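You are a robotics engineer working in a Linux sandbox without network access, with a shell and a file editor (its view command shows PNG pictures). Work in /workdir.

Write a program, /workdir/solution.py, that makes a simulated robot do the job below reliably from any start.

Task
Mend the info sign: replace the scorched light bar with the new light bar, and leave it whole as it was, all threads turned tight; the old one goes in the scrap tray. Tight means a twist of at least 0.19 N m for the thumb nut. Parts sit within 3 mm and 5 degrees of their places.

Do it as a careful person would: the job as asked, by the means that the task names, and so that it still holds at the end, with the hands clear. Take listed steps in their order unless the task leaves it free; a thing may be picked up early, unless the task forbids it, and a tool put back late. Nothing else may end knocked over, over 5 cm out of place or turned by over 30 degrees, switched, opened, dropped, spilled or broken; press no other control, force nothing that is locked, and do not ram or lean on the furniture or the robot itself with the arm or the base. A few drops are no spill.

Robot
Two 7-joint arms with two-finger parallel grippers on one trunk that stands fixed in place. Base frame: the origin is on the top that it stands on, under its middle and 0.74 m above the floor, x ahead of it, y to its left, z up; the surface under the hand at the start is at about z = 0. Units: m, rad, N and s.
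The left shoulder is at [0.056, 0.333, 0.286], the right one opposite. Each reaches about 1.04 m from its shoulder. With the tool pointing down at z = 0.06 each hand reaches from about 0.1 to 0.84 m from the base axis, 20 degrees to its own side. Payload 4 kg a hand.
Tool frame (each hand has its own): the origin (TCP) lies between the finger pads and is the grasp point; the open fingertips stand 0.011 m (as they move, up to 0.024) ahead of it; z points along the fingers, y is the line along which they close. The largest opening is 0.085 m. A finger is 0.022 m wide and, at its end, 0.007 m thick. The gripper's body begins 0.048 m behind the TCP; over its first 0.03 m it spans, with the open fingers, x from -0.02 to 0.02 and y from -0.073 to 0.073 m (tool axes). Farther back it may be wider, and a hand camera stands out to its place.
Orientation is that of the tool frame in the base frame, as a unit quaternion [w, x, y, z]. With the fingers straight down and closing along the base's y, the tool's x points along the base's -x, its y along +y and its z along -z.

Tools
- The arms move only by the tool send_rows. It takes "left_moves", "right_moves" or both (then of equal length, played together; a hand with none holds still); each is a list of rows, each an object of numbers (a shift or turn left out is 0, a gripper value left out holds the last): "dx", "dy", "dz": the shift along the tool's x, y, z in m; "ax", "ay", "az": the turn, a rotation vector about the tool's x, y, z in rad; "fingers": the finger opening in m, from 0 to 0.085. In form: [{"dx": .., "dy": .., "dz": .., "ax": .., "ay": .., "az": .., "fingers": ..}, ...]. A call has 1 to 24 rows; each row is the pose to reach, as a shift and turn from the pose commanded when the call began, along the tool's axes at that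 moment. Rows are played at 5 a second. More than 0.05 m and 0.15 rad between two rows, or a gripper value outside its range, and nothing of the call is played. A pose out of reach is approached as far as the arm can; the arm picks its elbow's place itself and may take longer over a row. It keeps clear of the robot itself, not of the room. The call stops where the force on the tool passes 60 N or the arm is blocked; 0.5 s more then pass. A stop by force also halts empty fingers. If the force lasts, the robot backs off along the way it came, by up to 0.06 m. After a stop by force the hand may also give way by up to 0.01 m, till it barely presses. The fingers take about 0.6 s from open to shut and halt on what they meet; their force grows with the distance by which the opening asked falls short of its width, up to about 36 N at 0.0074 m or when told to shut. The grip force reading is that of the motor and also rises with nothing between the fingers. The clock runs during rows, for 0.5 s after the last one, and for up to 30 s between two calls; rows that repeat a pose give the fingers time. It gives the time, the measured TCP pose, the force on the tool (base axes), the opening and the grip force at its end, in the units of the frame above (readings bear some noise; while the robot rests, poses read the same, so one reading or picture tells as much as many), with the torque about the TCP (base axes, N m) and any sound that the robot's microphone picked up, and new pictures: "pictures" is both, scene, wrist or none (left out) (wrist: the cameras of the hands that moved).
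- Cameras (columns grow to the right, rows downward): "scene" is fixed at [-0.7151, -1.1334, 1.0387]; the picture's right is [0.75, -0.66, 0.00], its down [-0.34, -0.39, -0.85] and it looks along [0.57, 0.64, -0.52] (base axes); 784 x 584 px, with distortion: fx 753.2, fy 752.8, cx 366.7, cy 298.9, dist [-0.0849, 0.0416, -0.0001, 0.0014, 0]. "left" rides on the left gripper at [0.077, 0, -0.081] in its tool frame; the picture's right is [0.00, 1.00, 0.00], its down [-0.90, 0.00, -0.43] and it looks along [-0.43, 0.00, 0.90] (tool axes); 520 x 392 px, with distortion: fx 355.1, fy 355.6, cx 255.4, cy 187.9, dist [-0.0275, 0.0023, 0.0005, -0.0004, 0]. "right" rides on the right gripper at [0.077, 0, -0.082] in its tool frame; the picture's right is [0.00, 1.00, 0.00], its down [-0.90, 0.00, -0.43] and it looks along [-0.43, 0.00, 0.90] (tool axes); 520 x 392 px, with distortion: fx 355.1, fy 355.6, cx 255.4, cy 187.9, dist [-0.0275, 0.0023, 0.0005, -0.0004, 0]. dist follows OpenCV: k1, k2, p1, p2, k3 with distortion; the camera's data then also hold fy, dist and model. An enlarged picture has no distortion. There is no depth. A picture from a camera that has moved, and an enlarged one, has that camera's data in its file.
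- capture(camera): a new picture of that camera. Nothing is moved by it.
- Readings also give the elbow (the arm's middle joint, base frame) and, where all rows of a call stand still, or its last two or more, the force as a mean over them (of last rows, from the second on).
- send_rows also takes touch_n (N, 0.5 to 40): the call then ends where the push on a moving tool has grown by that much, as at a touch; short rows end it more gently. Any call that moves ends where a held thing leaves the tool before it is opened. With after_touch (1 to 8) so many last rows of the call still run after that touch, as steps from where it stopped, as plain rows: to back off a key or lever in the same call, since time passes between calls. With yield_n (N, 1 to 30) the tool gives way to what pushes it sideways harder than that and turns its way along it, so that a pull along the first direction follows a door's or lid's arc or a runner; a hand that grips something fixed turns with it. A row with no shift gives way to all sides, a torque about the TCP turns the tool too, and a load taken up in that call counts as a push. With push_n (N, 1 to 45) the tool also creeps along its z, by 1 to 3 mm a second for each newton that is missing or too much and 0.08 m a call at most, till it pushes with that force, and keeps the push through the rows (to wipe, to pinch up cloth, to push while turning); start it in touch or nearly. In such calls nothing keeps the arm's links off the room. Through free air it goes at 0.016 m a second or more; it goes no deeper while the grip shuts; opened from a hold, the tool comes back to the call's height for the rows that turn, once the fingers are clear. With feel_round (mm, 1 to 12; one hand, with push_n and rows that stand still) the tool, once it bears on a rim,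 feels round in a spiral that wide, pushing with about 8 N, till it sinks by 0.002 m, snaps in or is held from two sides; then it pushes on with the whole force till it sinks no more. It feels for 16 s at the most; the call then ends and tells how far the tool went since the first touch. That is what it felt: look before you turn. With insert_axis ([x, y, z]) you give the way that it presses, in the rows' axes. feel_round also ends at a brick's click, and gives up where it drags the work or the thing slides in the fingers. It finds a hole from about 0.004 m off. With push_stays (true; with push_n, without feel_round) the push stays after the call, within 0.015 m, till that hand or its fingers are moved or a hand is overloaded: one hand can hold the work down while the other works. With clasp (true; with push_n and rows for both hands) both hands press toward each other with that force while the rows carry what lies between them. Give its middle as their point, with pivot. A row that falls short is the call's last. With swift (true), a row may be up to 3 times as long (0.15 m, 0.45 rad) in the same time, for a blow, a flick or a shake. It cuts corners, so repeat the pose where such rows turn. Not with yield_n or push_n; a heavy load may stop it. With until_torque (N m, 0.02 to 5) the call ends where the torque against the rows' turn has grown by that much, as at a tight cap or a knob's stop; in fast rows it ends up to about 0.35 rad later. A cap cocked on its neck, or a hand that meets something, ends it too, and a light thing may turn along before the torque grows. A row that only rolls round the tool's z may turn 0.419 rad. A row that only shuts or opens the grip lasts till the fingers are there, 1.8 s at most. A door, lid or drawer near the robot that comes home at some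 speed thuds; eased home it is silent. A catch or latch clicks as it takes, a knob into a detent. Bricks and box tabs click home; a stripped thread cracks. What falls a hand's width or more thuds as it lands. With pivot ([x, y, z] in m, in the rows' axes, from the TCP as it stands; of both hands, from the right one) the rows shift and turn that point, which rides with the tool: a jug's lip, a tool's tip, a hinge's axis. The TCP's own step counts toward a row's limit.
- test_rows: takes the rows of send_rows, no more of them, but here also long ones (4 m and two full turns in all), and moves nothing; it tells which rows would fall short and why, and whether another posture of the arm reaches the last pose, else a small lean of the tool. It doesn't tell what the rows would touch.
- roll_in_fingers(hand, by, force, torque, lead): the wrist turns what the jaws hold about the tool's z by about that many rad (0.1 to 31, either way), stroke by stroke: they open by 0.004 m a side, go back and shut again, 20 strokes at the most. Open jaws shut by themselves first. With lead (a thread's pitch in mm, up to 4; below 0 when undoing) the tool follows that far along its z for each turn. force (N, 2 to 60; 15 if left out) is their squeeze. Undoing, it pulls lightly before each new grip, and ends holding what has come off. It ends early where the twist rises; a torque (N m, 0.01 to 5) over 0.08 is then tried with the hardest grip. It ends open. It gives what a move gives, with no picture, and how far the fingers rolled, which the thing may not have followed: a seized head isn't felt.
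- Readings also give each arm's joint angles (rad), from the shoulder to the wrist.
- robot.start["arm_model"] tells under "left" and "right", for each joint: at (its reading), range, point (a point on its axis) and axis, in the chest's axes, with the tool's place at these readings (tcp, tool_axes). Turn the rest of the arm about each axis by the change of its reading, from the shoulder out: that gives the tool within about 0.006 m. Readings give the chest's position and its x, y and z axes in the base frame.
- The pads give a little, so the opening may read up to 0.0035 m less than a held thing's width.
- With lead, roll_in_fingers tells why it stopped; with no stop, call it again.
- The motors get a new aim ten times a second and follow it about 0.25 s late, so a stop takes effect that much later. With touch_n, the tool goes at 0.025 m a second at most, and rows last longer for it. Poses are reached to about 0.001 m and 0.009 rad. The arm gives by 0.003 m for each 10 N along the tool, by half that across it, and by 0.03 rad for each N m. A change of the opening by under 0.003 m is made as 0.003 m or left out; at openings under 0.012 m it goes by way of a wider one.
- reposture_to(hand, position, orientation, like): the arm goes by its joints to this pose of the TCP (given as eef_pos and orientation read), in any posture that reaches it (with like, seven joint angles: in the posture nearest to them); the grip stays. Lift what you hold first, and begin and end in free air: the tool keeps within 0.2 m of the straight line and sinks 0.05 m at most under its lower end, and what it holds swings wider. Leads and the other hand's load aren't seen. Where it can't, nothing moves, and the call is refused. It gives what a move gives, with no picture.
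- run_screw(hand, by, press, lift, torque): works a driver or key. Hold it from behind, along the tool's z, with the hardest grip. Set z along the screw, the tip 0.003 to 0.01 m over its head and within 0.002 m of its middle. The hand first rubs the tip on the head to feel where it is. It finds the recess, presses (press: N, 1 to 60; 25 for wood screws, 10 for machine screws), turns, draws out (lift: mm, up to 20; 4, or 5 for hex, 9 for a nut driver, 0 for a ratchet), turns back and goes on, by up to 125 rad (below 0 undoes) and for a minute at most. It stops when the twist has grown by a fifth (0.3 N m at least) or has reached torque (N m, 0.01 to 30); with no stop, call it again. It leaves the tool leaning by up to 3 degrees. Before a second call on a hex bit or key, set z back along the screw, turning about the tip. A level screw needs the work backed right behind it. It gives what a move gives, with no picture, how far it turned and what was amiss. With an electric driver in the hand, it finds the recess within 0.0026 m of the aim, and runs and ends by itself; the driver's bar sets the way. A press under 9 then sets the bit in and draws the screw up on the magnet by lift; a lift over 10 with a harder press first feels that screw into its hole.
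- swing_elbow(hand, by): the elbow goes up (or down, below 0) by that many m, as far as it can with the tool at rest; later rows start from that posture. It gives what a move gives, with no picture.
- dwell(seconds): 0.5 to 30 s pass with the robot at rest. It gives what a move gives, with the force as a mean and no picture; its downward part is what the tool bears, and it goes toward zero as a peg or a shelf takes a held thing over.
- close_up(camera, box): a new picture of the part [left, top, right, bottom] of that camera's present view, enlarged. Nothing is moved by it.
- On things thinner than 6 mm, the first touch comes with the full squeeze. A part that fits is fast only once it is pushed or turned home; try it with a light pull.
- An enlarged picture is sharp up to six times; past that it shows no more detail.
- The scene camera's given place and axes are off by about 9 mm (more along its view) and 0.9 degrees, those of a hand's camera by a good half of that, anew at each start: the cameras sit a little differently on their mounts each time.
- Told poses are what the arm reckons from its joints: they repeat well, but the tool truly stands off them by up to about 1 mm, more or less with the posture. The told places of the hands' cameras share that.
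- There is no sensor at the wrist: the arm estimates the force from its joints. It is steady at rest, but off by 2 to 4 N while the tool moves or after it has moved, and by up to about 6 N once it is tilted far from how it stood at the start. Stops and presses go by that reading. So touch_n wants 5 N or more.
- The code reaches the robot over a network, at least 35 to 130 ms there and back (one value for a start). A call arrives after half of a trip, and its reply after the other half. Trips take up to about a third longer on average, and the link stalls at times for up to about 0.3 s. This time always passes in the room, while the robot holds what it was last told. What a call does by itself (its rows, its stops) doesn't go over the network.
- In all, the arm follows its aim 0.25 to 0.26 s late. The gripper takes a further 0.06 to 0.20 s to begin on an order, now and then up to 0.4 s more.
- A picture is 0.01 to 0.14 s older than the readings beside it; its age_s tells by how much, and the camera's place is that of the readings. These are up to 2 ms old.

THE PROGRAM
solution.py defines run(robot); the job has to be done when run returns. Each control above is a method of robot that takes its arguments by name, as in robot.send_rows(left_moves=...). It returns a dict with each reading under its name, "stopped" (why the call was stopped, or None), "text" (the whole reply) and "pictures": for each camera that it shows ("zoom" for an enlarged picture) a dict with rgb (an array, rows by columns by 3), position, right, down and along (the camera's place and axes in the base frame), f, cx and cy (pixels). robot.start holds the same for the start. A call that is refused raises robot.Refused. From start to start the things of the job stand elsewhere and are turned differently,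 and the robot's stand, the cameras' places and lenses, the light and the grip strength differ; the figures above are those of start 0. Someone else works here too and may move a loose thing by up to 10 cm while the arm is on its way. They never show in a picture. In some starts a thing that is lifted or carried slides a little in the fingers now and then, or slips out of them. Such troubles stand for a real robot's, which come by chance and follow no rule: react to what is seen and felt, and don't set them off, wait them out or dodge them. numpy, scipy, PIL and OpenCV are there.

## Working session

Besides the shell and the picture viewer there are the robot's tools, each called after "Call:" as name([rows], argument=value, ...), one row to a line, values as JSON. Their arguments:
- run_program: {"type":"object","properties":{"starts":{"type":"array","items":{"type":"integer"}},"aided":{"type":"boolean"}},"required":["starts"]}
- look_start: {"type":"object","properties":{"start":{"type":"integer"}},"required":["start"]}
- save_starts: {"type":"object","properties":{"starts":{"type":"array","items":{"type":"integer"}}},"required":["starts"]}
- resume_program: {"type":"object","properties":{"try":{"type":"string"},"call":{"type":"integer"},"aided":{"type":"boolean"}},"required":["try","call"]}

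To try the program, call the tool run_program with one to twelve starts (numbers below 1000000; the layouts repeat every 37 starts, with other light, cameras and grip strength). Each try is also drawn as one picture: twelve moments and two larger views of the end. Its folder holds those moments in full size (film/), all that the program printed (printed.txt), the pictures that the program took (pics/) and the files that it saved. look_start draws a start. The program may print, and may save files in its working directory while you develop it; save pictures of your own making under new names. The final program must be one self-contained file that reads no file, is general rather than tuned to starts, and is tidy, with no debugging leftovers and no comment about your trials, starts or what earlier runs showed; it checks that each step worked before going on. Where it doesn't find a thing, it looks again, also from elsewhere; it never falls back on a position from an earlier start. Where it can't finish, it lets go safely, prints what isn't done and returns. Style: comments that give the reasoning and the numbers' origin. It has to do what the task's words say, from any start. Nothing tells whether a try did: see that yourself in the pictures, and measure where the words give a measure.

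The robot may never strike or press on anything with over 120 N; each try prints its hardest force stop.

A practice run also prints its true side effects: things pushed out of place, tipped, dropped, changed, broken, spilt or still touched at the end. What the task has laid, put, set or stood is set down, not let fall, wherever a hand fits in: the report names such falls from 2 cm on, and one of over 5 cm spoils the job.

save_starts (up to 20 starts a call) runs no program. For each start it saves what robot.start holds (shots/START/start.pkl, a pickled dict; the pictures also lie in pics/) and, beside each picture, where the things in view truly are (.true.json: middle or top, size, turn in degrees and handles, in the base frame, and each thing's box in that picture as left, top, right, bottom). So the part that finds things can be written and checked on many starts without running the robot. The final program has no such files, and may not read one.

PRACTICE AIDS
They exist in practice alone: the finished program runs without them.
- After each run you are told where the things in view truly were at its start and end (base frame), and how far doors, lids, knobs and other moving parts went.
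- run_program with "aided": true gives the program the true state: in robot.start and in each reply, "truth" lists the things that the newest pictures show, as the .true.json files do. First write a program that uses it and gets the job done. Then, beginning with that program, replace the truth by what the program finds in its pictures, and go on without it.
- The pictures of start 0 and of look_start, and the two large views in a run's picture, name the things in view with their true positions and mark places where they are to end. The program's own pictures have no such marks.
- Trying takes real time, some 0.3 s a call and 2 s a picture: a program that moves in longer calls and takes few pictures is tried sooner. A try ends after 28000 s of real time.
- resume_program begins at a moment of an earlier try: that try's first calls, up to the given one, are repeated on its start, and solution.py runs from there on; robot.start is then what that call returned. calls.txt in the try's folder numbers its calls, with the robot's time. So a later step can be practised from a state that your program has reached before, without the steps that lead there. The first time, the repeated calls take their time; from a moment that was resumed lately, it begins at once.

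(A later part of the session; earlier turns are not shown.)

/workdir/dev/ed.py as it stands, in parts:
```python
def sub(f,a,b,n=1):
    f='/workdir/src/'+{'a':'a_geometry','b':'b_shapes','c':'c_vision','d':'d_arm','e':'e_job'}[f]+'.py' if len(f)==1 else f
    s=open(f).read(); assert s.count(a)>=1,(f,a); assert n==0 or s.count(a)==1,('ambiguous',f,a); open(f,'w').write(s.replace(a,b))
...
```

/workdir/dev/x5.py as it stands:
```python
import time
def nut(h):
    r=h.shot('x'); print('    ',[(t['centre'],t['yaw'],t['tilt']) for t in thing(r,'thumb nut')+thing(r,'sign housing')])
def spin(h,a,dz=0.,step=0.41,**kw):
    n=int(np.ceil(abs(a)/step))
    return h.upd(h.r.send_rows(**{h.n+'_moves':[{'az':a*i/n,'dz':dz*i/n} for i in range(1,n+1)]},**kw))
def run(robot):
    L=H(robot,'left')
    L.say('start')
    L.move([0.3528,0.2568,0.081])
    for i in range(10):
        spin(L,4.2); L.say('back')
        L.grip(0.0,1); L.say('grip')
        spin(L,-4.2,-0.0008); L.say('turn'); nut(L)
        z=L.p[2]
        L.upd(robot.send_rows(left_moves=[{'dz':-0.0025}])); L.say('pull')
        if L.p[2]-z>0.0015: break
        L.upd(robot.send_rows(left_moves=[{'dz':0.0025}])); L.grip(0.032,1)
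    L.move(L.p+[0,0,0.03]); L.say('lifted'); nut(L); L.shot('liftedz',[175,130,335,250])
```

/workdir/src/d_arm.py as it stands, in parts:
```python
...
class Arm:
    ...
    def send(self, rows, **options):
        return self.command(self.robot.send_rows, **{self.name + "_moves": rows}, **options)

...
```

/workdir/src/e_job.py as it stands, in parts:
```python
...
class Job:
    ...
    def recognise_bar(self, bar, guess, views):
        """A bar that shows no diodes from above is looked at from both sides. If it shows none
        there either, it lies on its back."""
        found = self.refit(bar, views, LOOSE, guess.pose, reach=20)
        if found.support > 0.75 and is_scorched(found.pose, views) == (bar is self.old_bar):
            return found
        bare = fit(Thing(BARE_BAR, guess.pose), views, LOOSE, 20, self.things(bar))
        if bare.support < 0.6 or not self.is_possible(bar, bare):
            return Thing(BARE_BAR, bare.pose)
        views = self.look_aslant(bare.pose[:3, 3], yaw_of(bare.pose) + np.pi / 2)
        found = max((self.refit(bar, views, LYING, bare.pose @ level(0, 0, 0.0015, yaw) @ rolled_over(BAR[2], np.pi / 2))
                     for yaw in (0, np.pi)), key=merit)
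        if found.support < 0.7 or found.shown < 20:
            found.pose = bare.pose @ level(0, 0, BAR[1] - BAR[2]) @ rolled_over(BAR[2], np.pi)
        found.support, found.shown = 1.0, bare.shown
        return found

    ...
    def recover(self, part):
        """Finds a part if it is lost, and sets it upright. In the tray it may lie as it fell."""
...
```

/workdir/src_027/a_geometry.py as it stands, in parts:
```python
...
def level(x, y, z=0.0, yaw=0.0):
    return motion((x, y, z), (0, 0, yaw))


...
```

```bash
cd /workdir; cat dev/build.py dev/hooks.py dev/fake.py dev/ed.py; cat /tmp/x5.py; cat dev/t24.py
```

```text
"build.py final | dev [until] | resume RUN STEP [until]"
import sys,glob,pickle,base64,zlib,re
src=''.join(open(f).read() for f in sorted(glob.glob('/workdir/src/*.py')))
mode=sys.argv[1]; R={}
if mode=='dev' and len(sys.argv)>2: R['until']=int(sys.argv[2])
if mode=='resume':
    run,k=sys.argv[2],int(sys.argv[3]); call=int(re.search(r'^ *(\d+) .*#### step %d '%k,open(f'/workdir/runs/{run}/log.txt').read(),re.M)[1])
    R=dict(k=k,call=call,state=pickle.load(open(f'/workdir/runs/{run}/state_{k}.pkl','rb'))); print('resume',run,'call',call)
    if len(sys.argv)>4: R['until']=int(sys.argv[4])
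import os
if os.environ.get('EXP'): R['exp']=open(os.environ['EXP']).read()
if mode!='final':
    src+="\nimport pickle,base64,zlib\n_RESUME=pickle.loads(zlib.decompress(base64.b64decode(%r)))\n"%base64.b64encode(zlib.compress(pickle.dumps(R)))+open('/workdir/dev/hooks.py').read()
open('/workdir/solution.py','w').write(src); compile(src,'solution.py','exec'); print(len(src.split('\n')),'lines')


# ================================================================ development hooks
import pickle as _pk, os as _os, time as _time, traceback as _tb
np.set_printoptions(precision=2, suppress=True, linewidth=200)
_log = open('log.txt', 'w', buffering=1); _rec = open('rec.pkl', 'wb'); _S = dict(n=0, t=0, truth=[], k=0, job=None)
def _say(*a): print('%4d %6.1f' % (_S['n'], _S['t']), *a, file=_log)
def _fmt(T):
    if T[2, 2] < 0: T = T @ np.diag([-1., 1, -1, 1])
    return '(%.1f %.1f %.1f | %.2f %.2f %.2f)' % (*T[:3, 3] * 1000, T[2, 1] / DEG, -T[2, 0] / DEG, yaw_of(T) / DEG)
class _Proxy:
    def __init__(s, r): s.r = r; s.start = r.start; s.Refused = r.Refused
    def __getattr__(s, name):
        def call(**k):
            try: r = getattr(s.r, name)(**k)
            except s.r.Refused as e: _S['n'] += 1; _say('REFUSED', name, e, k); raise
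            _S['n'] += 1; _S['t'] = r.get('time_s', _S['t'])
            if r.get('truth'): t = r['truth']; _S['truth'] = t['things'] if isinstance(t, dict) else t
            if name in ('capture', 'close_up'): return r
            h = k.get('hand') or ('left' if 'left_moves' in k else 'right'); rows = k.get(h + '_moves')
            w, x, y, z = r[h + '_orientation']; T = motion(r[h + '_eef_pos'], Rotation.from_quat([x, y, z, w]).as_rotvec())
            extra = [l for l in r['text'].split('\n') if l and 'joints allow' not in l and not l.startswith(('stopped in', 'left_', 'right_', 'chest', 'time_s', 'truth'))]
            _say('   ', h[0].upper(), name[:4], '' if not rows else '%dx%s' % (len(rows), {a: round(b, 4) for a, b in rows[-1].items() if abs(b) > 5e-5 or a == 'fingers'}),
                 {a: b for a, b in k.items() if a not in ('left_moves', 'right_moves', 'hand', 'position', 'orientation', 'like')} or '', '->', _fmt(T), 'F', np.array(r[h + '_contact_force']), 'Tz', r[h + '_wrist_torque'][2], 'w', r[h + '_grip_width'],
                 'q', np.array(r[h + '_joint angles']), ('STOP ' + r['stopped'][:110]) if r['stopped'] else '', ('TEXT %s' % extra) if extra else '')
            return r
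        return call
def _draw(view, things, others):
    im = cv2.resize(np.clip(view.rgb * view.camera.gain * 255, 0, 255).astype(np.uint8), None, fx=1.5, fy=1.5, interpolation=cv2.INTER_CUBIC)
    for t in things:
        P, px, n, ch, sg = visible_edges(view, t, others)
        if len(P):
            d, st = find_edges(view, px, n, ch, sg, 2 * t.shape.slack)
            for p, dd, ss in zip(px, d, st):
                cv2.circle(im, tuple(np.round(((p + .5) * 1.5 - .5) * 16).astype(int).tolist()), 16, (0, 255, 0) if ss > FAINT and abs(dd) < 1.2 * t.shape.slack else (255, 0, 0), -1, cv2.LINE_AA, 4)
    return im[:, :, ::-1]
_look = Arm.look
def _look2(s):
    v = _look(s); v.n = _S['n']; _S['last'] = v
    _pk.dump(('view', v.n, s.name, dict(told=v.told, focal=v.focal, centre=v.centre, dist=v.dist, tool=v.tool, opening=v.opening, truth=_S['truth'])), _rec); _rec.flush()
    return v
Arm.look = _look2
_NAMES = {'sign': 'sign housing', 'frame': 'sign frame', 'face': 'sign face', 'new bar': 'new light bar', 'scorched bar': 'scorched light bar'}
def _true(name, pose):
    c = [t for t in _S['truth'] if t['name'] == _NAMES.get(name, name) and 'centre' in t]
    if not c: return ''
    t = min(c, key=lambda t: length(t['centre'] - pose[:3, 3])); return 'TRUE %s z%s y%s t%s' % (np.round(np.array(t['centre'][:2]) * 1000), round(t['foot_top_z'][0] * 1000), t['yaw'], t['tilt'])
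_fit = fit; _fits = []
def fit(thing, views, spread=LYING, reach=12, others=(), calibrate=False):
    start = thing.pose; _fit(thing, views, spread, reach, others, calibrate); _fits.append((thing, start, views, spread, others))
    if calibrate: _say('calibrate', len(views), _fmt(thing.pose), 's%.2f n%d' % (thing.support, thing.shown), 'mount', step_between(np.eye(4), views[0].camera.mount) * ([1000] * 3 + [1 / DEG] * 3), _true('sign', thing.pose))
    return thing
_os.makedirs('ov', exist_ok=True)
def _report(tag, name):
    if not _fits: return
    t, start, views, spread, others = max(_fits, key=lambda f: merit(f[0])); k = len(_fits); _fits.clear(); v = views[-1]
    _say(tag, name, _fmt(t.pose), 'd', step_between(start, t.pose) * ([1000] * 3 + [1 / DEG] * 3), 's%.2f n%d' % (t.support, t.shown), 'fits', k, _true(name, t.pose))
    cv2.imwrite('ov/%04d_%s_%s.jpg' % (v.n, tag, name.replace(' ', '')), _draw(v, [t], others), [cv2.IMWRITE_JPEG_QUALITY, 80])
    _pk.dump(('fit', tag, name, dict(edges=t.shape.edges.astype('f4'), boxes=t.shape.boxes, start=start, pose=t.pose, views=[w.n for w in views], spread=spread, support=t.support, seen=t.shown, mount=v.camera.mount, gain=v.camera.gain, others=[(o.shape.boxes, o.pose) for o in others])), _rec); _rec.flush()
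def _wrap(name, namer=None):
    f = getattr(Job, name)
    def g(s, *a, **k):
        if namer: _fits.clear()
        else: _say('==', name, *[getattr(x, 'name', '') for x in a])
        try: r = f(s, *a, **k)
        except Trouble as e:
            if not getattr(e, 'said', 0): e.said = 1; _say('TROUBLE', e)
            raise
        finally:
            if namer: _report(name, namer(*a))
        if not namer and r is not None:
            _say('  ', name, '=', *[getattr(x, 'name', None) or (_fmt(x) if np.shape(x) == (4, 4) else round(float(x), 4) if np.isscalar(x) else '') for x in (r if isinstance(r, (tuple, list)) else [r])])
        return r
    setattr(Job, name, g)
_wrap('measure', lambda t, *a: t.name); _wrap('check_hold', lambda a, *v: a.load.name if a.load else '')
for _n in 'get_bearings calibrate identify find tell_bars_apart choose close_in lift lower let_go put_down park_load take_out scrap fit_in plan_strokes is_loose unscrew start_thread twist_borne screw_on withdraw turn_over'.split():
    if hasattr(Job, _n): _wrap(_n)
_refit = Job.refit
def _refit2(s, thing, views, spread, start=None, reach=12):
    if reach != 12: _fits.clear()
    r = _refit(s, thing, views, spread, start, reach)
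    if reach != 12: _report('close', thing.name)
    return r
Job.refit = _refit2
_guesses = Job.guesses
def _guesses2(s, *a, **k):
    r = _guesses(s, *a, **k); _say('guesses', *['%s%s s%.2f n%d' % ('bare' * (t.shape is BARE_BAR), _fmt(t.pose), t.support, t.shown) for t in r]); return r
Job.guesses = _guesses2
def _wrapr(name):
    f = getattr(Job, name)
    def g(s, thing, guess, views):
        r = f(s, thing, guess, views); _say(name, _fmt(r.pose), 'tilt %.0f z-axis' % (tilt_of(r.pose) / DEG), r.pose[:3, 2], 's%.2f n%d' % (r.support, r.shown), _true(thing.name, r.pose))
        cv2.imwrite('ov/%04d_%s.jpg' % (_S['n'], name), _draw(_S['last'], [r], s.things(thing)), [cv2.IMWRITE_JPEG_QUALITY, 80]); return r
    setattr(Job, name, g)
_wrapr('recognise_nut'); _wrapr('recognise_bar')
_tb0 = top_brightness
def top_brightness(pose, views):
    r = _tb0(pose, views); _say('top_brightness %.2f' % r, pose[:3, 2]); return r
_cand = Job.candidates
def _cand2(s, *a, **k):
    r = _cand(s, *a, **k); _say('candidates', *['%s s%.2f n%d' % (_fmt(t.pose), t.support, t.shown) for t in r]); return r
Job.candidates = _cand2
def _state(job):
    things = {n: (t.pose, t.rest, t.lost, getattr(t, 'inside', None), getattr(t, 'seat', None)) for n, t in enumerate([job.sign, job.tray, *job.parts])}
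    return dict(things=things, leaflet=job.room.leaflet and job.room.leaflet.pose, lay_by=job.lay_by and job.lay_by.pose, bench=None if job.bench is None else np.packbits(job.bench),
                arms=[(a.camera.mount, a.camera.gain, a.pose, a.joints, a.opening) for a in job.arms])
_carry = Job.carry_out
def _carry2(s, step):
    _S['job'] = s; _S['k'] += 1
    if _S['k'] <= _RESUME.get('k', 0) - 1: return True
    if _S['k'] > max(_RESUME.get('until', 99), _RESUME.get('k', 0)): return True
    if _S['k'] == _RESUME.get('k'):
        st = _RESUME['state']; s.room.leaflet = Thing(LEAFLET, st['leaflet']); s.lay_by = Thing(FRAME, st['lay_by']); s.bench = np.unpackbits(st['bench'])[:BENCH.xy[..., 0].size].reshape(BENCH.xy.shape[:2]) > 0
        for n, t in enumerate([s.sign, s.tray, *s.parts]): t.pose, t.rest, t.lost, t.inside, t.seat = st['things'][n]
        for a, x in zip(s.arms, st['arms']): a.camera.mount, a.camera.gain, a.pose, a.joints, a.opening = x
    _say('#### step', _S['k'], 'cpu %.0f' % _time.process_time()); _pk.dump(_state(s), open('state_%d.pkl' % _S['k'], 'wb'))
    if _S['k'] == _RESUME.get('k') and _RESUME.get('exp'): exec(_RESUME['exp'], dict(globals(), job=s))
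    if _S['k'] > _RESUME.get('until', 99): return True
    r = _carry(s, step)
    if _S['k'] == 1 and s.bench is not None: cv2.imwrite('bench.png', s.bench.T[::-1, ::-1].astype(np.uint8) * 255)
    return r
Job.carry_out = _carry2
_run = run
TRIES = 3
def run(robot):
    p = _Proxy(robot); _S['n'] = _RESUME.get('call', 0)
    if _RESUME.get('k'):
        p.start = {h + k: v for h in ('left', 'right') for k, v in {'_orientation': [0, 0, 1, 0], '_eef_pos': [0, 0, 0], '_joint angles': [0] * 7, '_contact_force': [0] * 3, '_wrist_torque': [0] * 3, '_grip_width': 0.085}.items()}
    try: _run(p)
    except Exception: _say('CRASH', _tb.format_exc()); print(_tb.format_exc()[-1200:])
    _say('END cpu %.0f' % _time.process_time())
"kinematics-only dry run of the job on all layouts"
from lib import *
from plan import layouts
LAY=layouts(); np.set_printoptions(precision=2,suppress=True,linewidth=200)
class Fake:
    class Refused(Exception): pass
    def __init__(s,d): s.start=d; s.t=0; s.notes=[]; s.width=0.025; s.job=None
    def arm(s,n): return s.job.arms[n=='right']
    def reply(s,a,T,q,w,stopped=None):
        x,y,z,ww=Rotation.from_matrix(T[:3,:3]).as_quat(); n=a.name
        return {n+'_eef_pos':T[:3,3],n+'_orientation':[ww,x,y,z],n+'_joint angles':q,n+'_contact_force':[0,0,0],n+'_wrist_torque':[0,0,s.t*0.3],n+'_grip_width':w,'stopped':stopped}
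    def reposture_to(s,hand,position,orientation,like):
        a=s.arm(hand); w,x,y,z=orientation; s.t+=abs(np.array(like)-a.joints).max()/0.33+1
        return s.reply(a,motion(position,Rotation.from_quat([x,y,z,w]).as_rotvec()),like,a.opening)
    def send_rows(s,left_moves=None,right_moves=None,**o):
        a=s.arm('left' if left_moves else 'right'); rows=left_moves or right_moves; w=a.opening; assert len(rows)<=24; s.t+=0.2*len(rows)+0.5
        for r in rows:
            v=[r.get(k,0) for k in ROW_KEYS]; T=a.pose@motion(v[:3],v[3:]); w=r.get('fingers',w) or s.width
            q=a.postures(T)[0]
            if (JOINT_ENDS-abs(q)).min()<0 or q[3]<0.03: s.t>6 and s.notes.append(f'LIMIT {a.name} {q}')
        st=None
        if o.get('touch_n')==6: T=raised(T,0.008+(0.006 if a.load.shape is NUT and T[2,3]>0.05 else 0)); st='touch'
        return s.reply(a,T,a.postures(T)[0],w,st)
Arm.look=lambda s:None
_route=Arm.route
def route(s,g):
    try: r=_route(s,g)
    except Trouble:
        print('route',s.name,fmt(s.pose),fmt(g),s.joints,s.postures(g),'load',s.load and fmt(s.load.pose),'leaf',fmt(s.room.leaflet.pose))
        balls=hand_balls(s.opening)
        if s.load: c=apply(s.hold,s.load.shape.corners()); balls=np.r_[balls,np.c_[c,np.zeros(len(c))]]
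        print(1000*s.clearance(np.linspace(s.joints,s.postures(g)[0],20),balls,s.other.joints,floor=0.068)); raise
    if len(r)>2: s.robot.notes.append(f'via{len(r)-2}')
    return r
Arm.route=route
class J(Job):
    def get_bearings(s):
        s.survey(0.45); T=s.truth
        P=lambda n: level(*T[n]['centre'][:2],0,T[n]['yaw']*DEG)
        s.room.leaflet=Thing(LEAFLET,P('repair leaflet')@level(0,-0.0965))
        s.move_sign(P('sign housing')); s.tray.pose=P('scrap tray'); s.new_bar.pose=P('new light bar') if 'new light bar' in T else level(0.155,-0.609,0,-70*DEG)
        for a in s.arms[::-1]:
            c=s.sign.pose[:3,3]+RIM_Z*UP; n=(len(s.look_round(c,0.32,3,[a])),len(s.look_round(c,0.15,3,[a])))
            if n!=(3,3): s.r.notes.append(f'cal {a.name} {n}')
        x,y=np.moveaxis(BENCH.xy,-1,0)
        s.bench=((x>0)&(y>-0.29)&(y<0.45)) if s.st==11 else ((x>0)&(y>s.sign.pose[1,3]-0.78)&(y<max(0.42,s.sign.pose[1,3]+0.41)))
        s.bench&=apply(inverse(s.room.leaflet.pose),BENCH.points())[...,1]<0.09
        for t in (s.tray,s.new_bar):
            if not s.look_at(t.pose[:3,3],0.2): s.r.notes.append('NOLOOK '+t.name)
        s.lay_by=Thing(FRAME,s.choose_spot(s.frame)[2])
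    def measure(s,t,v): pass
    def check_hold(s,a,v): pass
    def refit(s,t,*a): t.support=1; return t
    def tell_bars_apart(s):
        ys=np.roll(SLOT_YS,s.st)
        for b,y in zip([s.old_bar,*s.good_bars],ys): b.seat=b.inside=level(0,y,SLOT_Z)
        s.new_bar.seat=s.old_bar.seat; s.move_sign(s.sign.pose)
    def close_in(s,arm,part,hold):
        s.r.width=part.width; super().close_in(arm,part,hold)
        s.r.notes.append('%s:%s%s'%(part.name.split()[0][:5],arm.name[0].upper(),'' if 'bar' not in part.name else '(t%d)'%round(np.arccos(-hold[2,2])/DEG)))
    def plan_strokes(s,n):
        r=super().plan_strokes(n)
        if r[2]-r[1]<3.9: s.r.notes.append('sweep%.1f'%(r[2]-r[1]))
        return r
    def choose(s,*a,**k):
        r=super().choose(*a,**k); s.r.notes.append('c%.1f'%r[0]); return r
for st in (map(int,sys.argv[1:]) if len(sys.argv)>1 else range(37)):
    r=Fake(LAY[st][0]); j=J(r); j.r=r; r.job=j; j.truth=LAY[st][1]; j.st=st; t0=time.time(); ok=True
    for name,step in j.steps():
        try: step()
        except Trouble as e: r.notes.append(f'FAIL {name}: {e}'); break
    print(st,'sim %.0f cpu %.0f'%(r.t,time.time()-t0),' '.join(r.notes),flush=True)
def sub(f,a,b,n=1):
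    f='/workdir/src/'+{'a':'a_geometry','b':'b_shapes','c':'c_vision','d':'d_arm','e':'e_job'}[f]+'.py' if len(f)==1 else f
    s=open(f).read(); assert s.count(a)>=1,(f,a); assert n==0 or s.count(a)==1,('ambiguous',f,a); open(f,'w').write(s.replace(a,b))
def between(f,a,b,new):
    f='/workdir/src/'+{'a':'a_geometry','b':'b_shapes','c':'c_vision','d':'d_arm','e':'e_job'}[f]+'.py' if len(f)==1 else f
    s=open(f).read(); i=s.index(a); j=s.index(b,i+1) if b else len(s); open(f,'w').write(s[:i]+new+s[j:])
bar = job.new_bar
def tr(tag):
    arm.look(); r = [(t['centre'], t['foot_top_z'], t['tilt']) for t in _S['truth'] if t['name'] == 'new light bar']; _say(tag, r); return r
for angle, h in ((90, 0.065), (85, 0.09), (80, 0.05)):
    arm = job.arms[0]
    hold = min([level(0, 0, 0, yaw) @ grasp(0, 0, 0.003, 0) for yaw in (0, np.pi)], key=lambda g: arm.strain(bar.pose @ g, 0.03)[0])
    job.pick(arm, bar, hold)
    goals = [level(0.3, -0.14, 0.1, yaw) @ motion(turn=(s * 55 * DEG, 0, 0)) for yaw in np.arange(12) * np.pi / 6 for s in (1, -1)]
    ends = [g @ motion(turn=(np.sign(g[2, 1]) * (angle - 55) * DEG, 0, 0)) for g in goals]
    k = np.argmin(arm.strain(np.array(goals) @ hold, 0.03) + arm.strain(np.array(ends) @ hold, 0.03))
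    arm.travel(goals[k] @ hold); arm.slide(ends[k] @ hold); arm.slide(raised(ends[k] @ hold, h - 0.1))
    arm.load = None; arm.grip(0.03); arm.send([{'dz': -0.06}] * 2, swift=True); tr('dropped')
    arm.slide(raised(arm.pose, 0.1))
    bar.lost = True; job.find(bar)
    if tilt_of(bar.pose) > 1: break
job.recover(bar)
from rec import *
run='036_start0'; V,F=records(run); cams=cameras('027_start0',records('027_start0')[0],100)
ims=[];lab=[]
for lo,hi,P in ((142,150,level(.1665,-.117,0,70.2*DEG)),(194,201,level(.1907,-.1754,0,120*DEG))):
    views=[getview(run,V,n,*cams[V[n][0]]) for n in V if lo<=n<=hi]
    R=[fit(Thing(NEW_BAR,P@level(0,0,0.0015,yaw)@rolled_over(BAR[2],np.pi/2)),views,LYING) for yaw in (0,np.pi)]
    print([(t.support,t.shown) for t in R])
    ims+=[draw(v,R[:1]) if visible_edges(v,R[0],[])[0].size else draw(v,R[1:]) for v in views]
sheet(ims,'/workdir/dev/m.jpg',2,900)
```

View /workdir/dev/m.jpg

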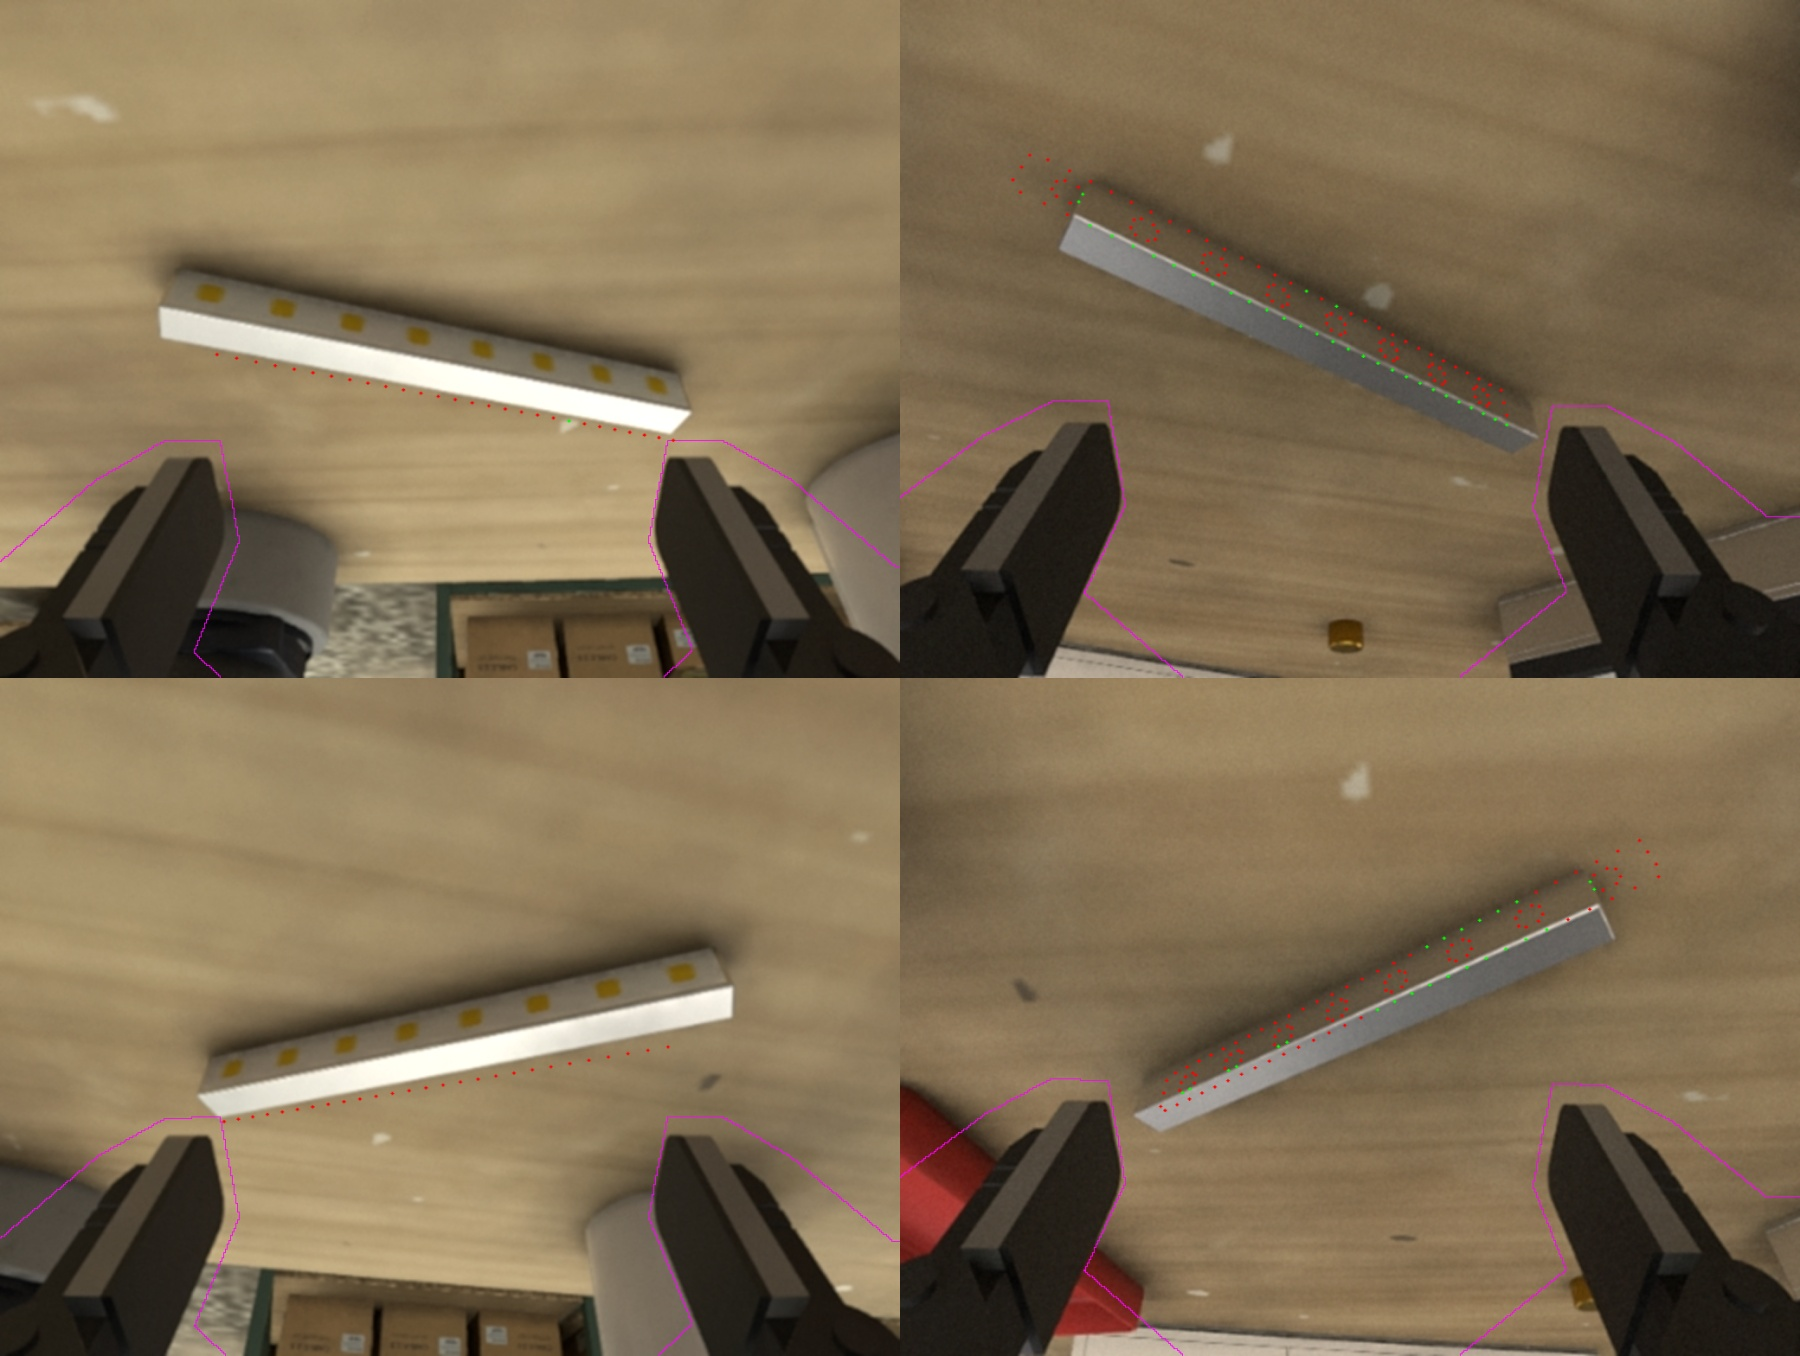

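```bash
cd /workdir; python - <<'E'
import sys; sys.path.insert(0,'dev')
from ed import *
sub('e',"""        if found.support < 0.7 or found.shown < 20:
            found.pose = bare.pose @""","""        if found.support < 0.38 or found.shown < 20:    # 0.6 on the diodes' side, 0.2 on a bare one
            found.pose = bare.pose @""")
E
EXP=/tmp/x5.py python dev/build.py resume 027_start0 3 2
```

```text
resume 027_start0 call 109
1790 lines
```

Call:
resume_program(try="027_start0", call=109, aided=true)

```text
start 0: the program ran to its end; ended at 644 s after 169 calls; force stops 0; side effects: none; picture: runs/037_start0/film.png
truly, at the start (base frame, m): sign housing middle [0.325, 0.187, 0.027], turned -32.0 degrees; new light bar middle [0.279, -0.077, 0.008], turned -74.0 degrees; sign face middle [0.325, 0.187, 0.047], turned -32.0 degrees; sign frame middle [0.325, 0.187, 0.047], turned -32.0 degrees; thumb nut middle [0.202, 0.265, 0.053], turned -32.0 degrees; thumb nut middle [0.447, 0.109, 0.053], turned -32.0 degrees; scrap top [0.348, -0.393, 0.004], turned 7.0 degrees; repair leaflet middle [0.66, -0.216, 0.133], turned -104.0 degrees; scrap tray middle [0.348, -0.393, 0.014], turned 7.0 degrees
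truly, at the end (base frame, m): sign housing middle [0.325, 0.188, 0.027], turned -32.0 degrees; new light bar middle [0.211, -0.196, 0.008], turned -60.0 degrees; sign face middle [0.325, 0.188, 0.047], turned -32.0 degrees; sign frame middle [0.325, 0.188, 0.047], turned -32.0 degrees; thumb nut middle [0.202, 0.265, 0.053], turned -32.0 degrees; thumb nut middle [0.462, -0.031, 0.008], turned -3.0 degrees; scrap top [0.348, -0.393, 0.004], turned 7.0 degrees; scrap tray middle [0.348, -0.393, 0.014], turned 7.0 degrees; repair leaflet middle [0.66, -0.216, 0.133], turned -104.0 degrees
Traceback (most recent call last):
  File "solution.py", line 1787, in run
    try: _run(p)
         ~~~~^^^
  File "solution.py", line 1651, in run
    if not job.carry_out(step):
           ~~~~~~~~~~~~~^^^^^^
  File "solution.py", line 1775, in _carry2
    if _S['k'] == _RESUME.get('k') and _RESUME.get('exp'): exec(_RESUME['exp'], dict(globals(), job=s))
                                                           ~~~~^^^^^^^^^^^^^^^^^^^^^^^^^^^^^^^^^^^^^^^^
  File "<string>", line 16, in <module>
  File "solution.py", line 1599, in recover
    raise Trouble(f"the {part.name} can't be set upright")
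<run_path>.Trouble: the new bar can't be set upright
```

```bash
cd /workdir; grep -v ' repo ' runs/037_start0/log.txt | cut -c1-230 | sed -n 14,100p
```

```text
 123  336.0     L send 1x{'dx': -0.0009, 'dy': -0.0355, 'dz': 0.0001, 'ax': 0.0056, 'ay': -0.0059, 'az': 0.0044}  -> (314.0 -116.1 91.1 | 57.30 0.09 149.73) F [-0.8  1.9 -0.6] Tz 0.01 w 0.0179 q [ 0.27  1.31 -0.21  1.72 -1.34  1.4
 124  337.0     L send 1x{'fingers': 0.03}  -> (313.9 -116.1 90.9 | 57.29 0.17 149.73) F [-1.   1.9 -0.7] Tz 0.04 w 0.0301 q [ 0.27  1.31 -0.21  1.72 -1.34  1.4   1.41]  TEXT ['the left forearm leant on something, up to 9 N', 'har
 125  338.0     L send 2x{'dz': -0.06} {'swift': True} -> (343.9 -63.7 89.5 | 57.30 0.09 149.73) F [-2.2  3.  -2.3] Tz 0.17 w 0.0301 q [ 0.17  1.31 -0.16  1.68 -1.23  1.47  1.37]  TEXT ['the left forearm leant on something, up to 
 126  338.0 dropped [([0.336, -0.08, 0.082], [0.073, 0.091], 90)]
 127  339.4     L send 3x{'dx': 0.0002, 'dy': 0.1, 'dz': -0.0005}  -> (343.8 -64.0 190.6 | 57.29 0.11 149.82) F [ 0.3  0.6 -1.1] Tz -0.3 w 0.0301 q [ 0.15  1.07 -0.18  1.79 -1.25  1.5   1.25]  TEXT ['hardest press of base, trunk o
 127  339.4 == find new bar
 128  340.6     L send 1x{'fingers': 0.085}  -> (343.9 -64.2 189.9 | 57.29 -0.01 149.93) F [ 0.   0.4 -1.1] Tz -0.28 w 0.0851 q [ 0.15  1.07 -0.18  1.79 -1.25  1.5   1.25]  TEXT ['hardest press of base, trunk or arm so far: 32 N',
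 135  357.7     R swin  {'by': 0.3} -> (367.2 -255.6 360.1 | -0.31 0.08 119.74) F [-0.9 -1.1  0.6] Tz 0.0 w 0.0851 q [-0.18  0.02 -0.42  1.67  0.01  1.45 -1.29]  TEXT ['right hand out of reach, approached as far as the arm can: ro
 137  361.9 == identify new bar   
 137  361.9 guesses bare(219.6 -137.7 -5.1 | 0.17 -0.04 110.59) s0.84 n291 bare(190.1 -59.0 -5.0 | 0.11 0.38 110.60) s0.42 n291 bare(540.6 -305.2 10.0 | 0.00 -0.19 75.89) s0.42 n211 bare(252.4 -225.4 -4.1 | 0.13 0.82 110.34) s0.38
 141  380.5 close new bar (219.9 -137.5 -1.3 | 0.02 0.10 110.57) d [ 0.05 -0.3   3.75 -0.15  0.15 -0.02] s0.50 n258 fits 3 TRUE [ 220. -138.] z0 y-69.0 t180
 146  389.4     L swin  {'by': 0.3} -> (200.0 619.8 450.0 | -0.00 -0.00 129.84) F [ 1.1 -0.6 -0.1] Tz 0.01 w 0.0851 q [-0.81  0.02  0.33  1.38 -0.01  1.74  2.01]  TEXT ['left hand out of reach, approached as far as the arm can: ro
 149  397.1 recognise_bar (220.8 -137.0 14.4 | -0.23 0.11 -69.40) tilt 180 z-axis [-0.  0. -1.] s1.00 n194 TRUE [ 220. -138.] z0 y-69.0 t180
 149  397.1 == turn_over new bar
 149  397.1 == choose new bar  
 149  397.1    choose = 1.4119 left (-0.0 0.0 26.5 | 0.00 -0.00 0.00) (220.0 -190.0 11.5 | 50.21 -0.00 120.00)
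 149  397.1 == close_in left new bar 
 152  403.8     L send 2x{'dx': -0.0001, 'dy': 0.0004, 'dz': 0.0649, 'ax': 0.0011, 'ay': 0.0016, 'az': 0.0014}  -> (220.6 -136.5 68.7 | -0.03 -0.16 110.62) F [0.7 2.2 0. ] Tz -0.04 w 0.0851 q [ 1.23  0.71 -0.01  1.66  0.01  0.77 -
 154  405.2     L send 1x{'fingers': 0.03}  -> (220.0 -137.3 69.1 | 0.00 0.00 110.62) F [0.1 1.8 0. ] Tz -0.1 w 0.0304 q [ 1.23  0.71 -0.01  1.66  0.01  0.77 -0.03]  TEXT ['hardest press of base, trunk or arm so far: 32 N', 'stops
 155  407.2     L send 1x{'dy': -0.0008, 'dz': 0.0351, 'az': 0.0003} {'touch_n': 8} -> (220.6 -136.8 33.9 | 0.07 -0.09 110.62) F [-0.6  0.5 -0.4] Tz 0.13 w 0.0304 q [ 1.23  0.78 -0.01  1.68  0.01  0.69 -0.03]  TEXT ['hardest press
 156  408.4     L send 1x{'fingers': 0.0}  -> (220.7 -136.8 33.9 | 0.00 0.00 110.62) F [-0.5  0.4 -0.8] Tz 0.1 w 0.0179 q [ 1.23  0.78 -0.01  1.68  0.01  0.69 -0.03]  TEXT ['hardest press of base, trunk or arm so far: 32 N', 'stop
 156  408.4 == lift left new bar
 158  409.8     L send 1x{'dz': -0.016} {'touch_n': 8} -> (221.7 -137.1 50.4 | 0.00 0.00 110.62) F [-0.1  2.1 -1.1] Tz 0.01 w 0.0179 q [ 1.23  0.75 -0.01  1.67  0.01  0.73 -0.03]  TEXT ['hardest press of base, trunk or arm so far:
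 158  409.8 == lower left 
 159  410.9     L send 2x{'dz': -0.0685}  -> (220.9 -136.0 119.1 | 0.07 -0.09 110.62) F [-0.1  0.9 -1.1] Tz -0.04 w 0.0179 q [ 1.22  0.63 -0.02  1.61  0.02  0.9  -0.04]  TEXT ['hardest press of base, trunk or arm so far: 32 N', 's
 163  419.8     L send 2x{'dx': -0.0001, 'dy': -0.0533, 'dz': 0.0297, 'ax': 0.0009, 'ay': -0.0009, 'az': 0.0026} {'touch_n': 8} -> (240.2 -178.6 36.3 | 50.12 -0.03 120.26) F [0.2 0.9 0.7] Tz -0.02 w 0.0179 q [ 0.69  1.17 -0.06  1.
 165  422.2     L send 11x{'dy': -0.0175, 'dz': 0.0097} {'touch_n': 6} -> (239.7 -178.1 27.1 | 50.21 -0.03 120.20) F [1.6 1.2 1.8] Tz -0.12 w 0.0179 q [ 0.7   1.19 -0.05  1.4  -1.01  1.27  1.  ] STOP stopped in row 8 (left hand): 
 165  422.2    lower = 0.0029
 166  423.4     L send 1x{'fingers': 0.0214}  -> (239.6 -178.5 27.9 | 50.21 0.01 119.60) F [-0.2  1.5  4.5] Tz -0.01 w 0.0208 q [ 0.71  1.19 -0.04  1.39 -1.    1.28  1.  ]  TEXT ['hardest press of base, trunk or arm so far: 32 N',
 167  424.8     L send 4x{'dz': -0.015}  -> (251.4 -171.5 34.0 | 50.16 0.06 119.67) F [0.1 0.3 2. ] Tz -0.28 w 0.0211 q [ 0.69  1.18 -0.04  1.37 -0.98  1.31  0.99]  TEXT ['hardest press of base, trunk or arm so far: 32 N', 'stops 
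 167  424.8 == let_go left 
 168  425.7     L send 1x{'dy': 0.0306, 'dz': -0.0169}  -> (251.1 -171.9 69.7 | 50.12 0.01 119.67) F [ 0.4  1.4 -0.1] Tz 0.0 w 0.0208 q [ 0.68  1.11 -0.04  1.4  -0.97  1.33  0.95]  TEXT ['hardest press of base, trunk or arm so far
 169  427.1     L send 1x{'fingers': 0.085}  -> (251.0 -172.1 69.6 | 50.12 0.01 119.67) F [0.4 1.4 0. ] Tz 0.0 w 0.0851 q [ 0.68  1.11 -0.04  1.4  -0.97  1.33  0.95]  TEXT ['hardest press of base, trunk or arm so far: 32 N', 'stop
 171  428.3     L send 2x{'dy': 0.0569, 'dz': -0.0315}  -> (250.8 -171.7 134.5 | 50.06 0.10 119.85) F [0.4 0.3 0. ] Tz -0.31 w 0.0851 q [ 0.69  0.99 -0.03  1.42 -0.97  1.39  0.86]  TEXT ['hardest press of base, trunk or arm so far
 172  428.3    let_go =  
 172  428.3 == find new bar
 181  449.9 == identify new bar   
 181  449.9 guesses bare(211.8 -194.4 -5.2 | 0.06 -0.34 119.27) s0.91 n291 bare(250.2 -262.7 -7.1 | 0.09 -2.83 119.00) s0.52 n290 (203.2 -179.3 -2.4 | 0.02 0.11 119.85) s0.45 n387 bare(172.4 -125.2 -3.5 | 0.00 -0.28 120.02) s0.45 
 190  480.0     R swin  {'by': 0.3} -> (200.1 -619.9 450.0 | 0.11 0.23 106.10) F [-0.9  0.5  0.7] Tz -0.06 w 0.0851 q [-0.81  0.02  0.32  1.38 -0.    1.74 -0.16]  TEXT ['right hand out of reach, approached as far as the arm can: r
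 193  486.0 close new bar (211.4 -193.8 -2.5 | -0.01 0.13 119.92) d [ 0.74  0.04  2.75 -0.07  0.47  0.65] s0.50 n258 fits 3 TRUE [ 221. -190.] z2 y-60.0 t119
 201  503.1 recognise_bar (212.5 -193.6 13.1 | -0.11 -0.36 -60.13) tilt 180 z-axis [ 0.   -0.01 -1.  ] s1.00 n194 TRUE [ 221. -190.] z2 y-60.0 t119
 201  503.1 == turn_over new bar
 201  503.1 == choose new bar  
 201  503.1    choose = 1.3436 left (-0.0 0.0 26.5 | 0.00 -0.00 0.00) (220.0 -190.0 11.5 | 50.21 -0.00 120.00)
 201  503.1 == close_in left new bar 
 205  511.5     L send 2x{'dx': -0.0004, 'dy': 0.0002, 'dz': 0.0644, 'ax': -0.0017, 'ay': 0.001, 'az': -0.0004}  -> (212.5 -193.4 70.4 | -0.10 -0.06 119.84) F [-0.3 -0.1  0.9] Tz 0.04 w 0.0851 q [ 1.29  0.8   0.01  1.46 -0.    0.8
 207  513.1     L send 1x{'fingers': 0.03}  -> (212.0 -193.1 69.7 | -0.10 -0.06 119.84) F [-1.3  0.4  0.1] Tz 0.03 w 0.0301 q [ 1.29  0.8   0.01  1.46 -0.    0.88 -0.23]  TEXT ['hardest press of base, trunk or arm so far: 32 N', '
 208  515.1     L send 1x{'dx': 0.0007, 'dy': -0.0001, 'dz': 0.0357, 'ax': -0.0017, 'ay': 0.001, 'az': -0.0004} {'touch_n': 8} -> (212.3 -193.4 33.6 | -0.10 -0.06 119.84) F [-0.3  0.5  0.9] Tz 0.17 w 0.0301 q [ 1.29  0.86  0.    1
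 209  516.1     L send 1x{'fingers': 0.0}  -> (212.4 -193.4 33.7 | 0.45 0.13 119.84) F [-0.6  1.   0.5] Tz 0.12 w 0.0179 q [ 1.28  0.86 -0.    1.48 -0.01  0.8  -0.23]  TEXT ['hardest press of base, trunk or arm so far: 32 N', 'sto
 209  516.1 == lift left new bar
 211  517.6     L send 1x{'dy': 0.0001, 'dz': -0.016} {'touch_n': 8} -> (212.3 -193.5 50.5 | 0.45 0.13 119.84) F [-0.2  0.8 -1.1] Tz -0.06 w 0.0179 q [ 1.28  0.83 -0.    1.47 -0.01  0.84 -0.23]  TEXT ['hardest press of base, trunk
 211  517.6 == lower left 
 212  518.6     L send 2x{'dx': 0.0002, 'dy': 0.0005, 'dz': -0.0682}  -> (212.0 -193.7 118.7 | 0.45 0.13 119.74) F [ 0.7  2.4 -0.4] Tz -0.02 w 0.0179 q [ 1.28  0.73 -0.01  1.42 -0.    0.99 -0.23]  TEXT ['hardest press of base, tru
 216  528.0     L send 2x{'dx': 0.0005, 'dy': -0.0537, 'dz': 0.028, 'ax': 0.0053, 'ay': 0.0007, 'az': 0.0015} {'touch_n': 8} -> (240.9 -178.5 36.7 | 50.33 0.23 120.13) F [0.8 0.8 1.6] Tz -0.19 w 0.0179 q [ 0.7   1.18 -0.04  1.4  -
 218  530.4     L send 11x{'dx': -0.0001, 'dy': -0.018, 'dz': 0.0098} {'touch_n': 6} -> (240.7 -178.5 27.3 | 50.36 0.22 119.95) F [0.9 0.4 2.5] Tz -0.25 w 0.0179 q [ 0.7   1.19 -0.04  1.39 -1.01  1.28  1.01] STOP stopped in row 8 
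 218  530.4    lower = 0.0032
 219  531.4     L send 1x{'fingers': 0.0214}  -> (240.4 -178.9 27.9 | 50.36 0.22 119.95) F [ 0.1 -0.9  3.6] Tz -0.41 w 0.0208 q [ 0.7   1.19 -0.05  1.39 -1.01  1.28  1.01]  TEXT ['hardest press of base, trunk or arm so far: 32 N',
 220  532.9     L send 4x{'dz': -0.015}  -> (252.3 -171.4 34.6 | 50.29 0.18 120.13) F [ 0.4 -0.6  1.1] Tz -0.49 w 0.0211 q [ 0.68  1.18 -0.04  1.38 -0.99  1.3   1.  ]  TEXT ['hardest press of base, trunk or arm so far: 32 N', 'sto
 220  532.9 == let_go left 
 221  533.7     L send 1x{'dx': 0.0001, 'dy': 0.0307, 'dz': -0.0168}  -> (252.7 -171.6 69.9 | 50.28 0.23 120.01) F [0.4 1.1 1.8] Tz -0.26 w 0.0208 q [ 0.68  1.11 -0.04  1.4  -0.98  1.33  0.96]  TEXT ['hardest press of base, trunk 
 222  535.1     L send 1x{'fingers': 0.085}  -> (252.5 -171.6 69.2 | 50.30 0.14 120.01) F [-0.3  2.   2.6] Tz -0.12 w 0.0848 q [ 0.68  1.11 -0.05  1.4  -0.98  1.33  0.96]  TEXT ['hardest press of base, trunk or arm so far: 32 N', 
 224  536.3     L send 2x{'dx': 0.0002, 'dy': 0.0571, 'dz': -0.0311}  -> (252.2 -172.0 134.7 | 50.19 0.24 120.08) F [ 0.6  0.9 -0.4] Tz -0.31 w 0.0848 q [ 0.69  0.99 -0.04  1.42 -0.97  1.39  0.87]  TEXT ['hardest press of base, tr
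 225  536.3    let_go =  
 225  536.3 == find new bar
 234  557.0 == identify new bar   
 234  557.0 guesses bare(213.5 -194.4 -4.6 | 0.08 0.10 119.20) s0.90 n291 bare(252.0 -263.7 -6.3 | 0.07 -2.22 119.16) s0.55 n287 bare(174.9 -125.2 -5.3 | 0.12 1.37 119.04) s0.45 n291 bare(262.5 -282.4 -5.6 | 0.17 -1.42 118.99) s0.
 243  587.6     R swin  {'by': 0.3} -> (199.7 -620.1 450.2 | -0.32 0.05 106.42) F [-1.1 -0.7  0.6] Tz 0.06 w 0.0851 q [-0.83  0.02  0.31  1.38 -0.01  1.74 -0.15]  TEXT ['right hand out of reach, approached as far as the arm can: r
 246  593.6 close new bar (212.5 -193.8 -2.3 | 0.02 0.12 119.37) d [ 1.06  0.65  2.29 -0.06  0.02  0.17] s0.50 n258 fits 3 TRUE [ 222. -190.] z2 y-60.0 t119
 254  610.7 recognise_bar (213.4 -193.3 13.3 | -0.12 -0.44 -60.66) tilt 180 z-axis [ 0.   -0.01 -1.  ] s1.00 n194 TRUE [ 222. -190.] z2 y-60.0 t119
 254  610.7 == turn_over new bar
 254  610.7 == choose new bar  
 254  610.7    choose = 1.3407 left (-0.0 0.0 26.5 | 0.00 -0.00 0.00) (220.0 -190.0 11.5 | 50.21 -0.00 120.00)
 254  610.7 == close_in left new bar 
 258  619.1     L send 2x{'dx': -0.0003, 'dy': -0.0001, 'dz': 0.0642, 'ax': 0.001, 'ay': 0.0017, 'az': -0.0001}  -> (213.1 -193.7 70.3 | 0.00 0.00 119.33) F [0.  1.2 0.9] Tz 0.01 w 0.0848 q [ 1.28  0.8  -0.01  1.45  0.01  0.89 -0.
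 260  620.7     L send 1x{'fingers': 0.03}  -> (213.0 -192.9 70.1 | 0.00 0.00 119.33) F [0.2 1.3 1.1] Tz 0.02 w 0.0296 q [ 1.28  0.8  -0.01  1.46  0.01  0.89 -0.23]  TEXT ['hardest press of base, trunk or arm so far: 32 N', 'stops
 261  622.7     L send 1x{'dx': 0.0006, 'dy': -0.0001, 'dz': 0.0361, 'az': -0.0001} {'touch_n': 8} -> (214.1 -193.6 33.0 | 0.06 -0.10 119.33) F [-0.2  0.  -0.9] Tz 0.09 w 0.0296 q [ 1.28  0.86 -0.01  1.47  0.01  0.81 -0.23]  TEXT 
 262  623.9     L send 1x{'fingers': 0.0}  -> (214.0 -193.7 33.3 | 0.00 0.00 119.33) F [0.4 0.5 0.9] Tz 0.05 w 0.0179 q [ 1.28  0.86 -0.01  1.48  0.01  0.81 -0.23]  TEXT ['hardest press of base, trunk or arm so far: 32 N', 'stops 
 262  623.9 == lift left new bar
 264  625.3     L send 1x{'dz': -0.016} {'touch_n': 8} -> (213.7 -193.5 50.1 | 0.00 0.00 119.33) F [ 0.2  0.4 -0.9] Tz -0.05 w 0.0179 q [ 1.28  0.83 -0.01  1.47  0.01  0.84 -0.24]  TEXT ['hardest press of base, trunk or arm so far
 264  625.3 == lower left 
 265  626.3     L send 2x{'dz': -0.0682}  -> (213.5 -193.3 118.1 | 0.06 -0.10 119.33) F [0.1 0.7 0. ] Tz -0.08 w 0.0179 q [ 1.27  0.73 -0.02  1.41  0.01  1.   -0.24]  TEXT ['hardest press of base, trunk or arm so far: 32 N', 'stop
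 269  635.6     L send 2x{'dx': -0.0004, 'dy': -0.0531, 'dz': 0.0297, 'ax': 0.0034, 'ay': -0.0027, 'az': -0.0012} {'touch_n': 8} -> (239.2 -179.1 36.3 | 50.09 -0.11 120.15) F [-0.2  1.2  1.3] Tz 0.0 w 0.0179 q [ 0.7   1.17 -0.05  
 271  638.0     L send 11x{'dy': -0.018, 'dz': 0.01} {'touch_n': 6} -> (239.8 -179.1 27.3 | 50.09 -0.11 120.15) F [-0.2  1.   2.3] Tz -0.1 w 0.0179 q [ 0.7   1.19 -0.05  1.39 -1.    1.27  0.99] STOP stopped in row 8 (left hand): t
 271  638.0    lower = 0.0036
 272  639.2     L send 1x{'fingers': 0.0214}  -> (239.7 -179.4 27.8 | 50.10 0.02 120.15) F [-0.1  0.2  3.2] Tz -0.22 w 0.0208 q [ 0.7   1.19 -0.05  1.39 -1.    1.27  1.  ]  TEXT ['hardest press of base, trunk or arm so far: 32 N',
 273  640.7     L send 4x{'dz': -0.015}  -> (250.9 -172.2 34.5 | 50.09 -0.11 120.15) F [ 0.6 -0.4  1.9] Tz -0.4 w 0.0208 q [ 0.68  1.18 -0.05  1.38 -0.98  1.29  0.99]  TEXT ['hardest press of base, trunk or arm so far: 32 N', 'sto
 273  640.7 == let_go left 
```

```bash
cd /workdir; grep -n 'dropped\|== find' runs/036_start0/log.txt | cut -c1-200 | head; cat > /tmp/x6.py <<'E'
bar = job.new_bar
for a in job.arms: a.send([{}])
bar.pose = level(0.25,-0.1,0,0); bar.lost = True
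job.recover(bar)
E
EXP=/tmp/x6.py python dev/build.py resume 027_start0 3 2
```

```text
20: 126  337.2 dropped [([0.336, -0.08, 0.082], [0.073, 0.092], 90)]
22: 127  338.6 == find new bar
68: 173  425.2 == find new bar
119: 224  532.2 == find new bar
resume 027_start0 call 109
1790 lines
```

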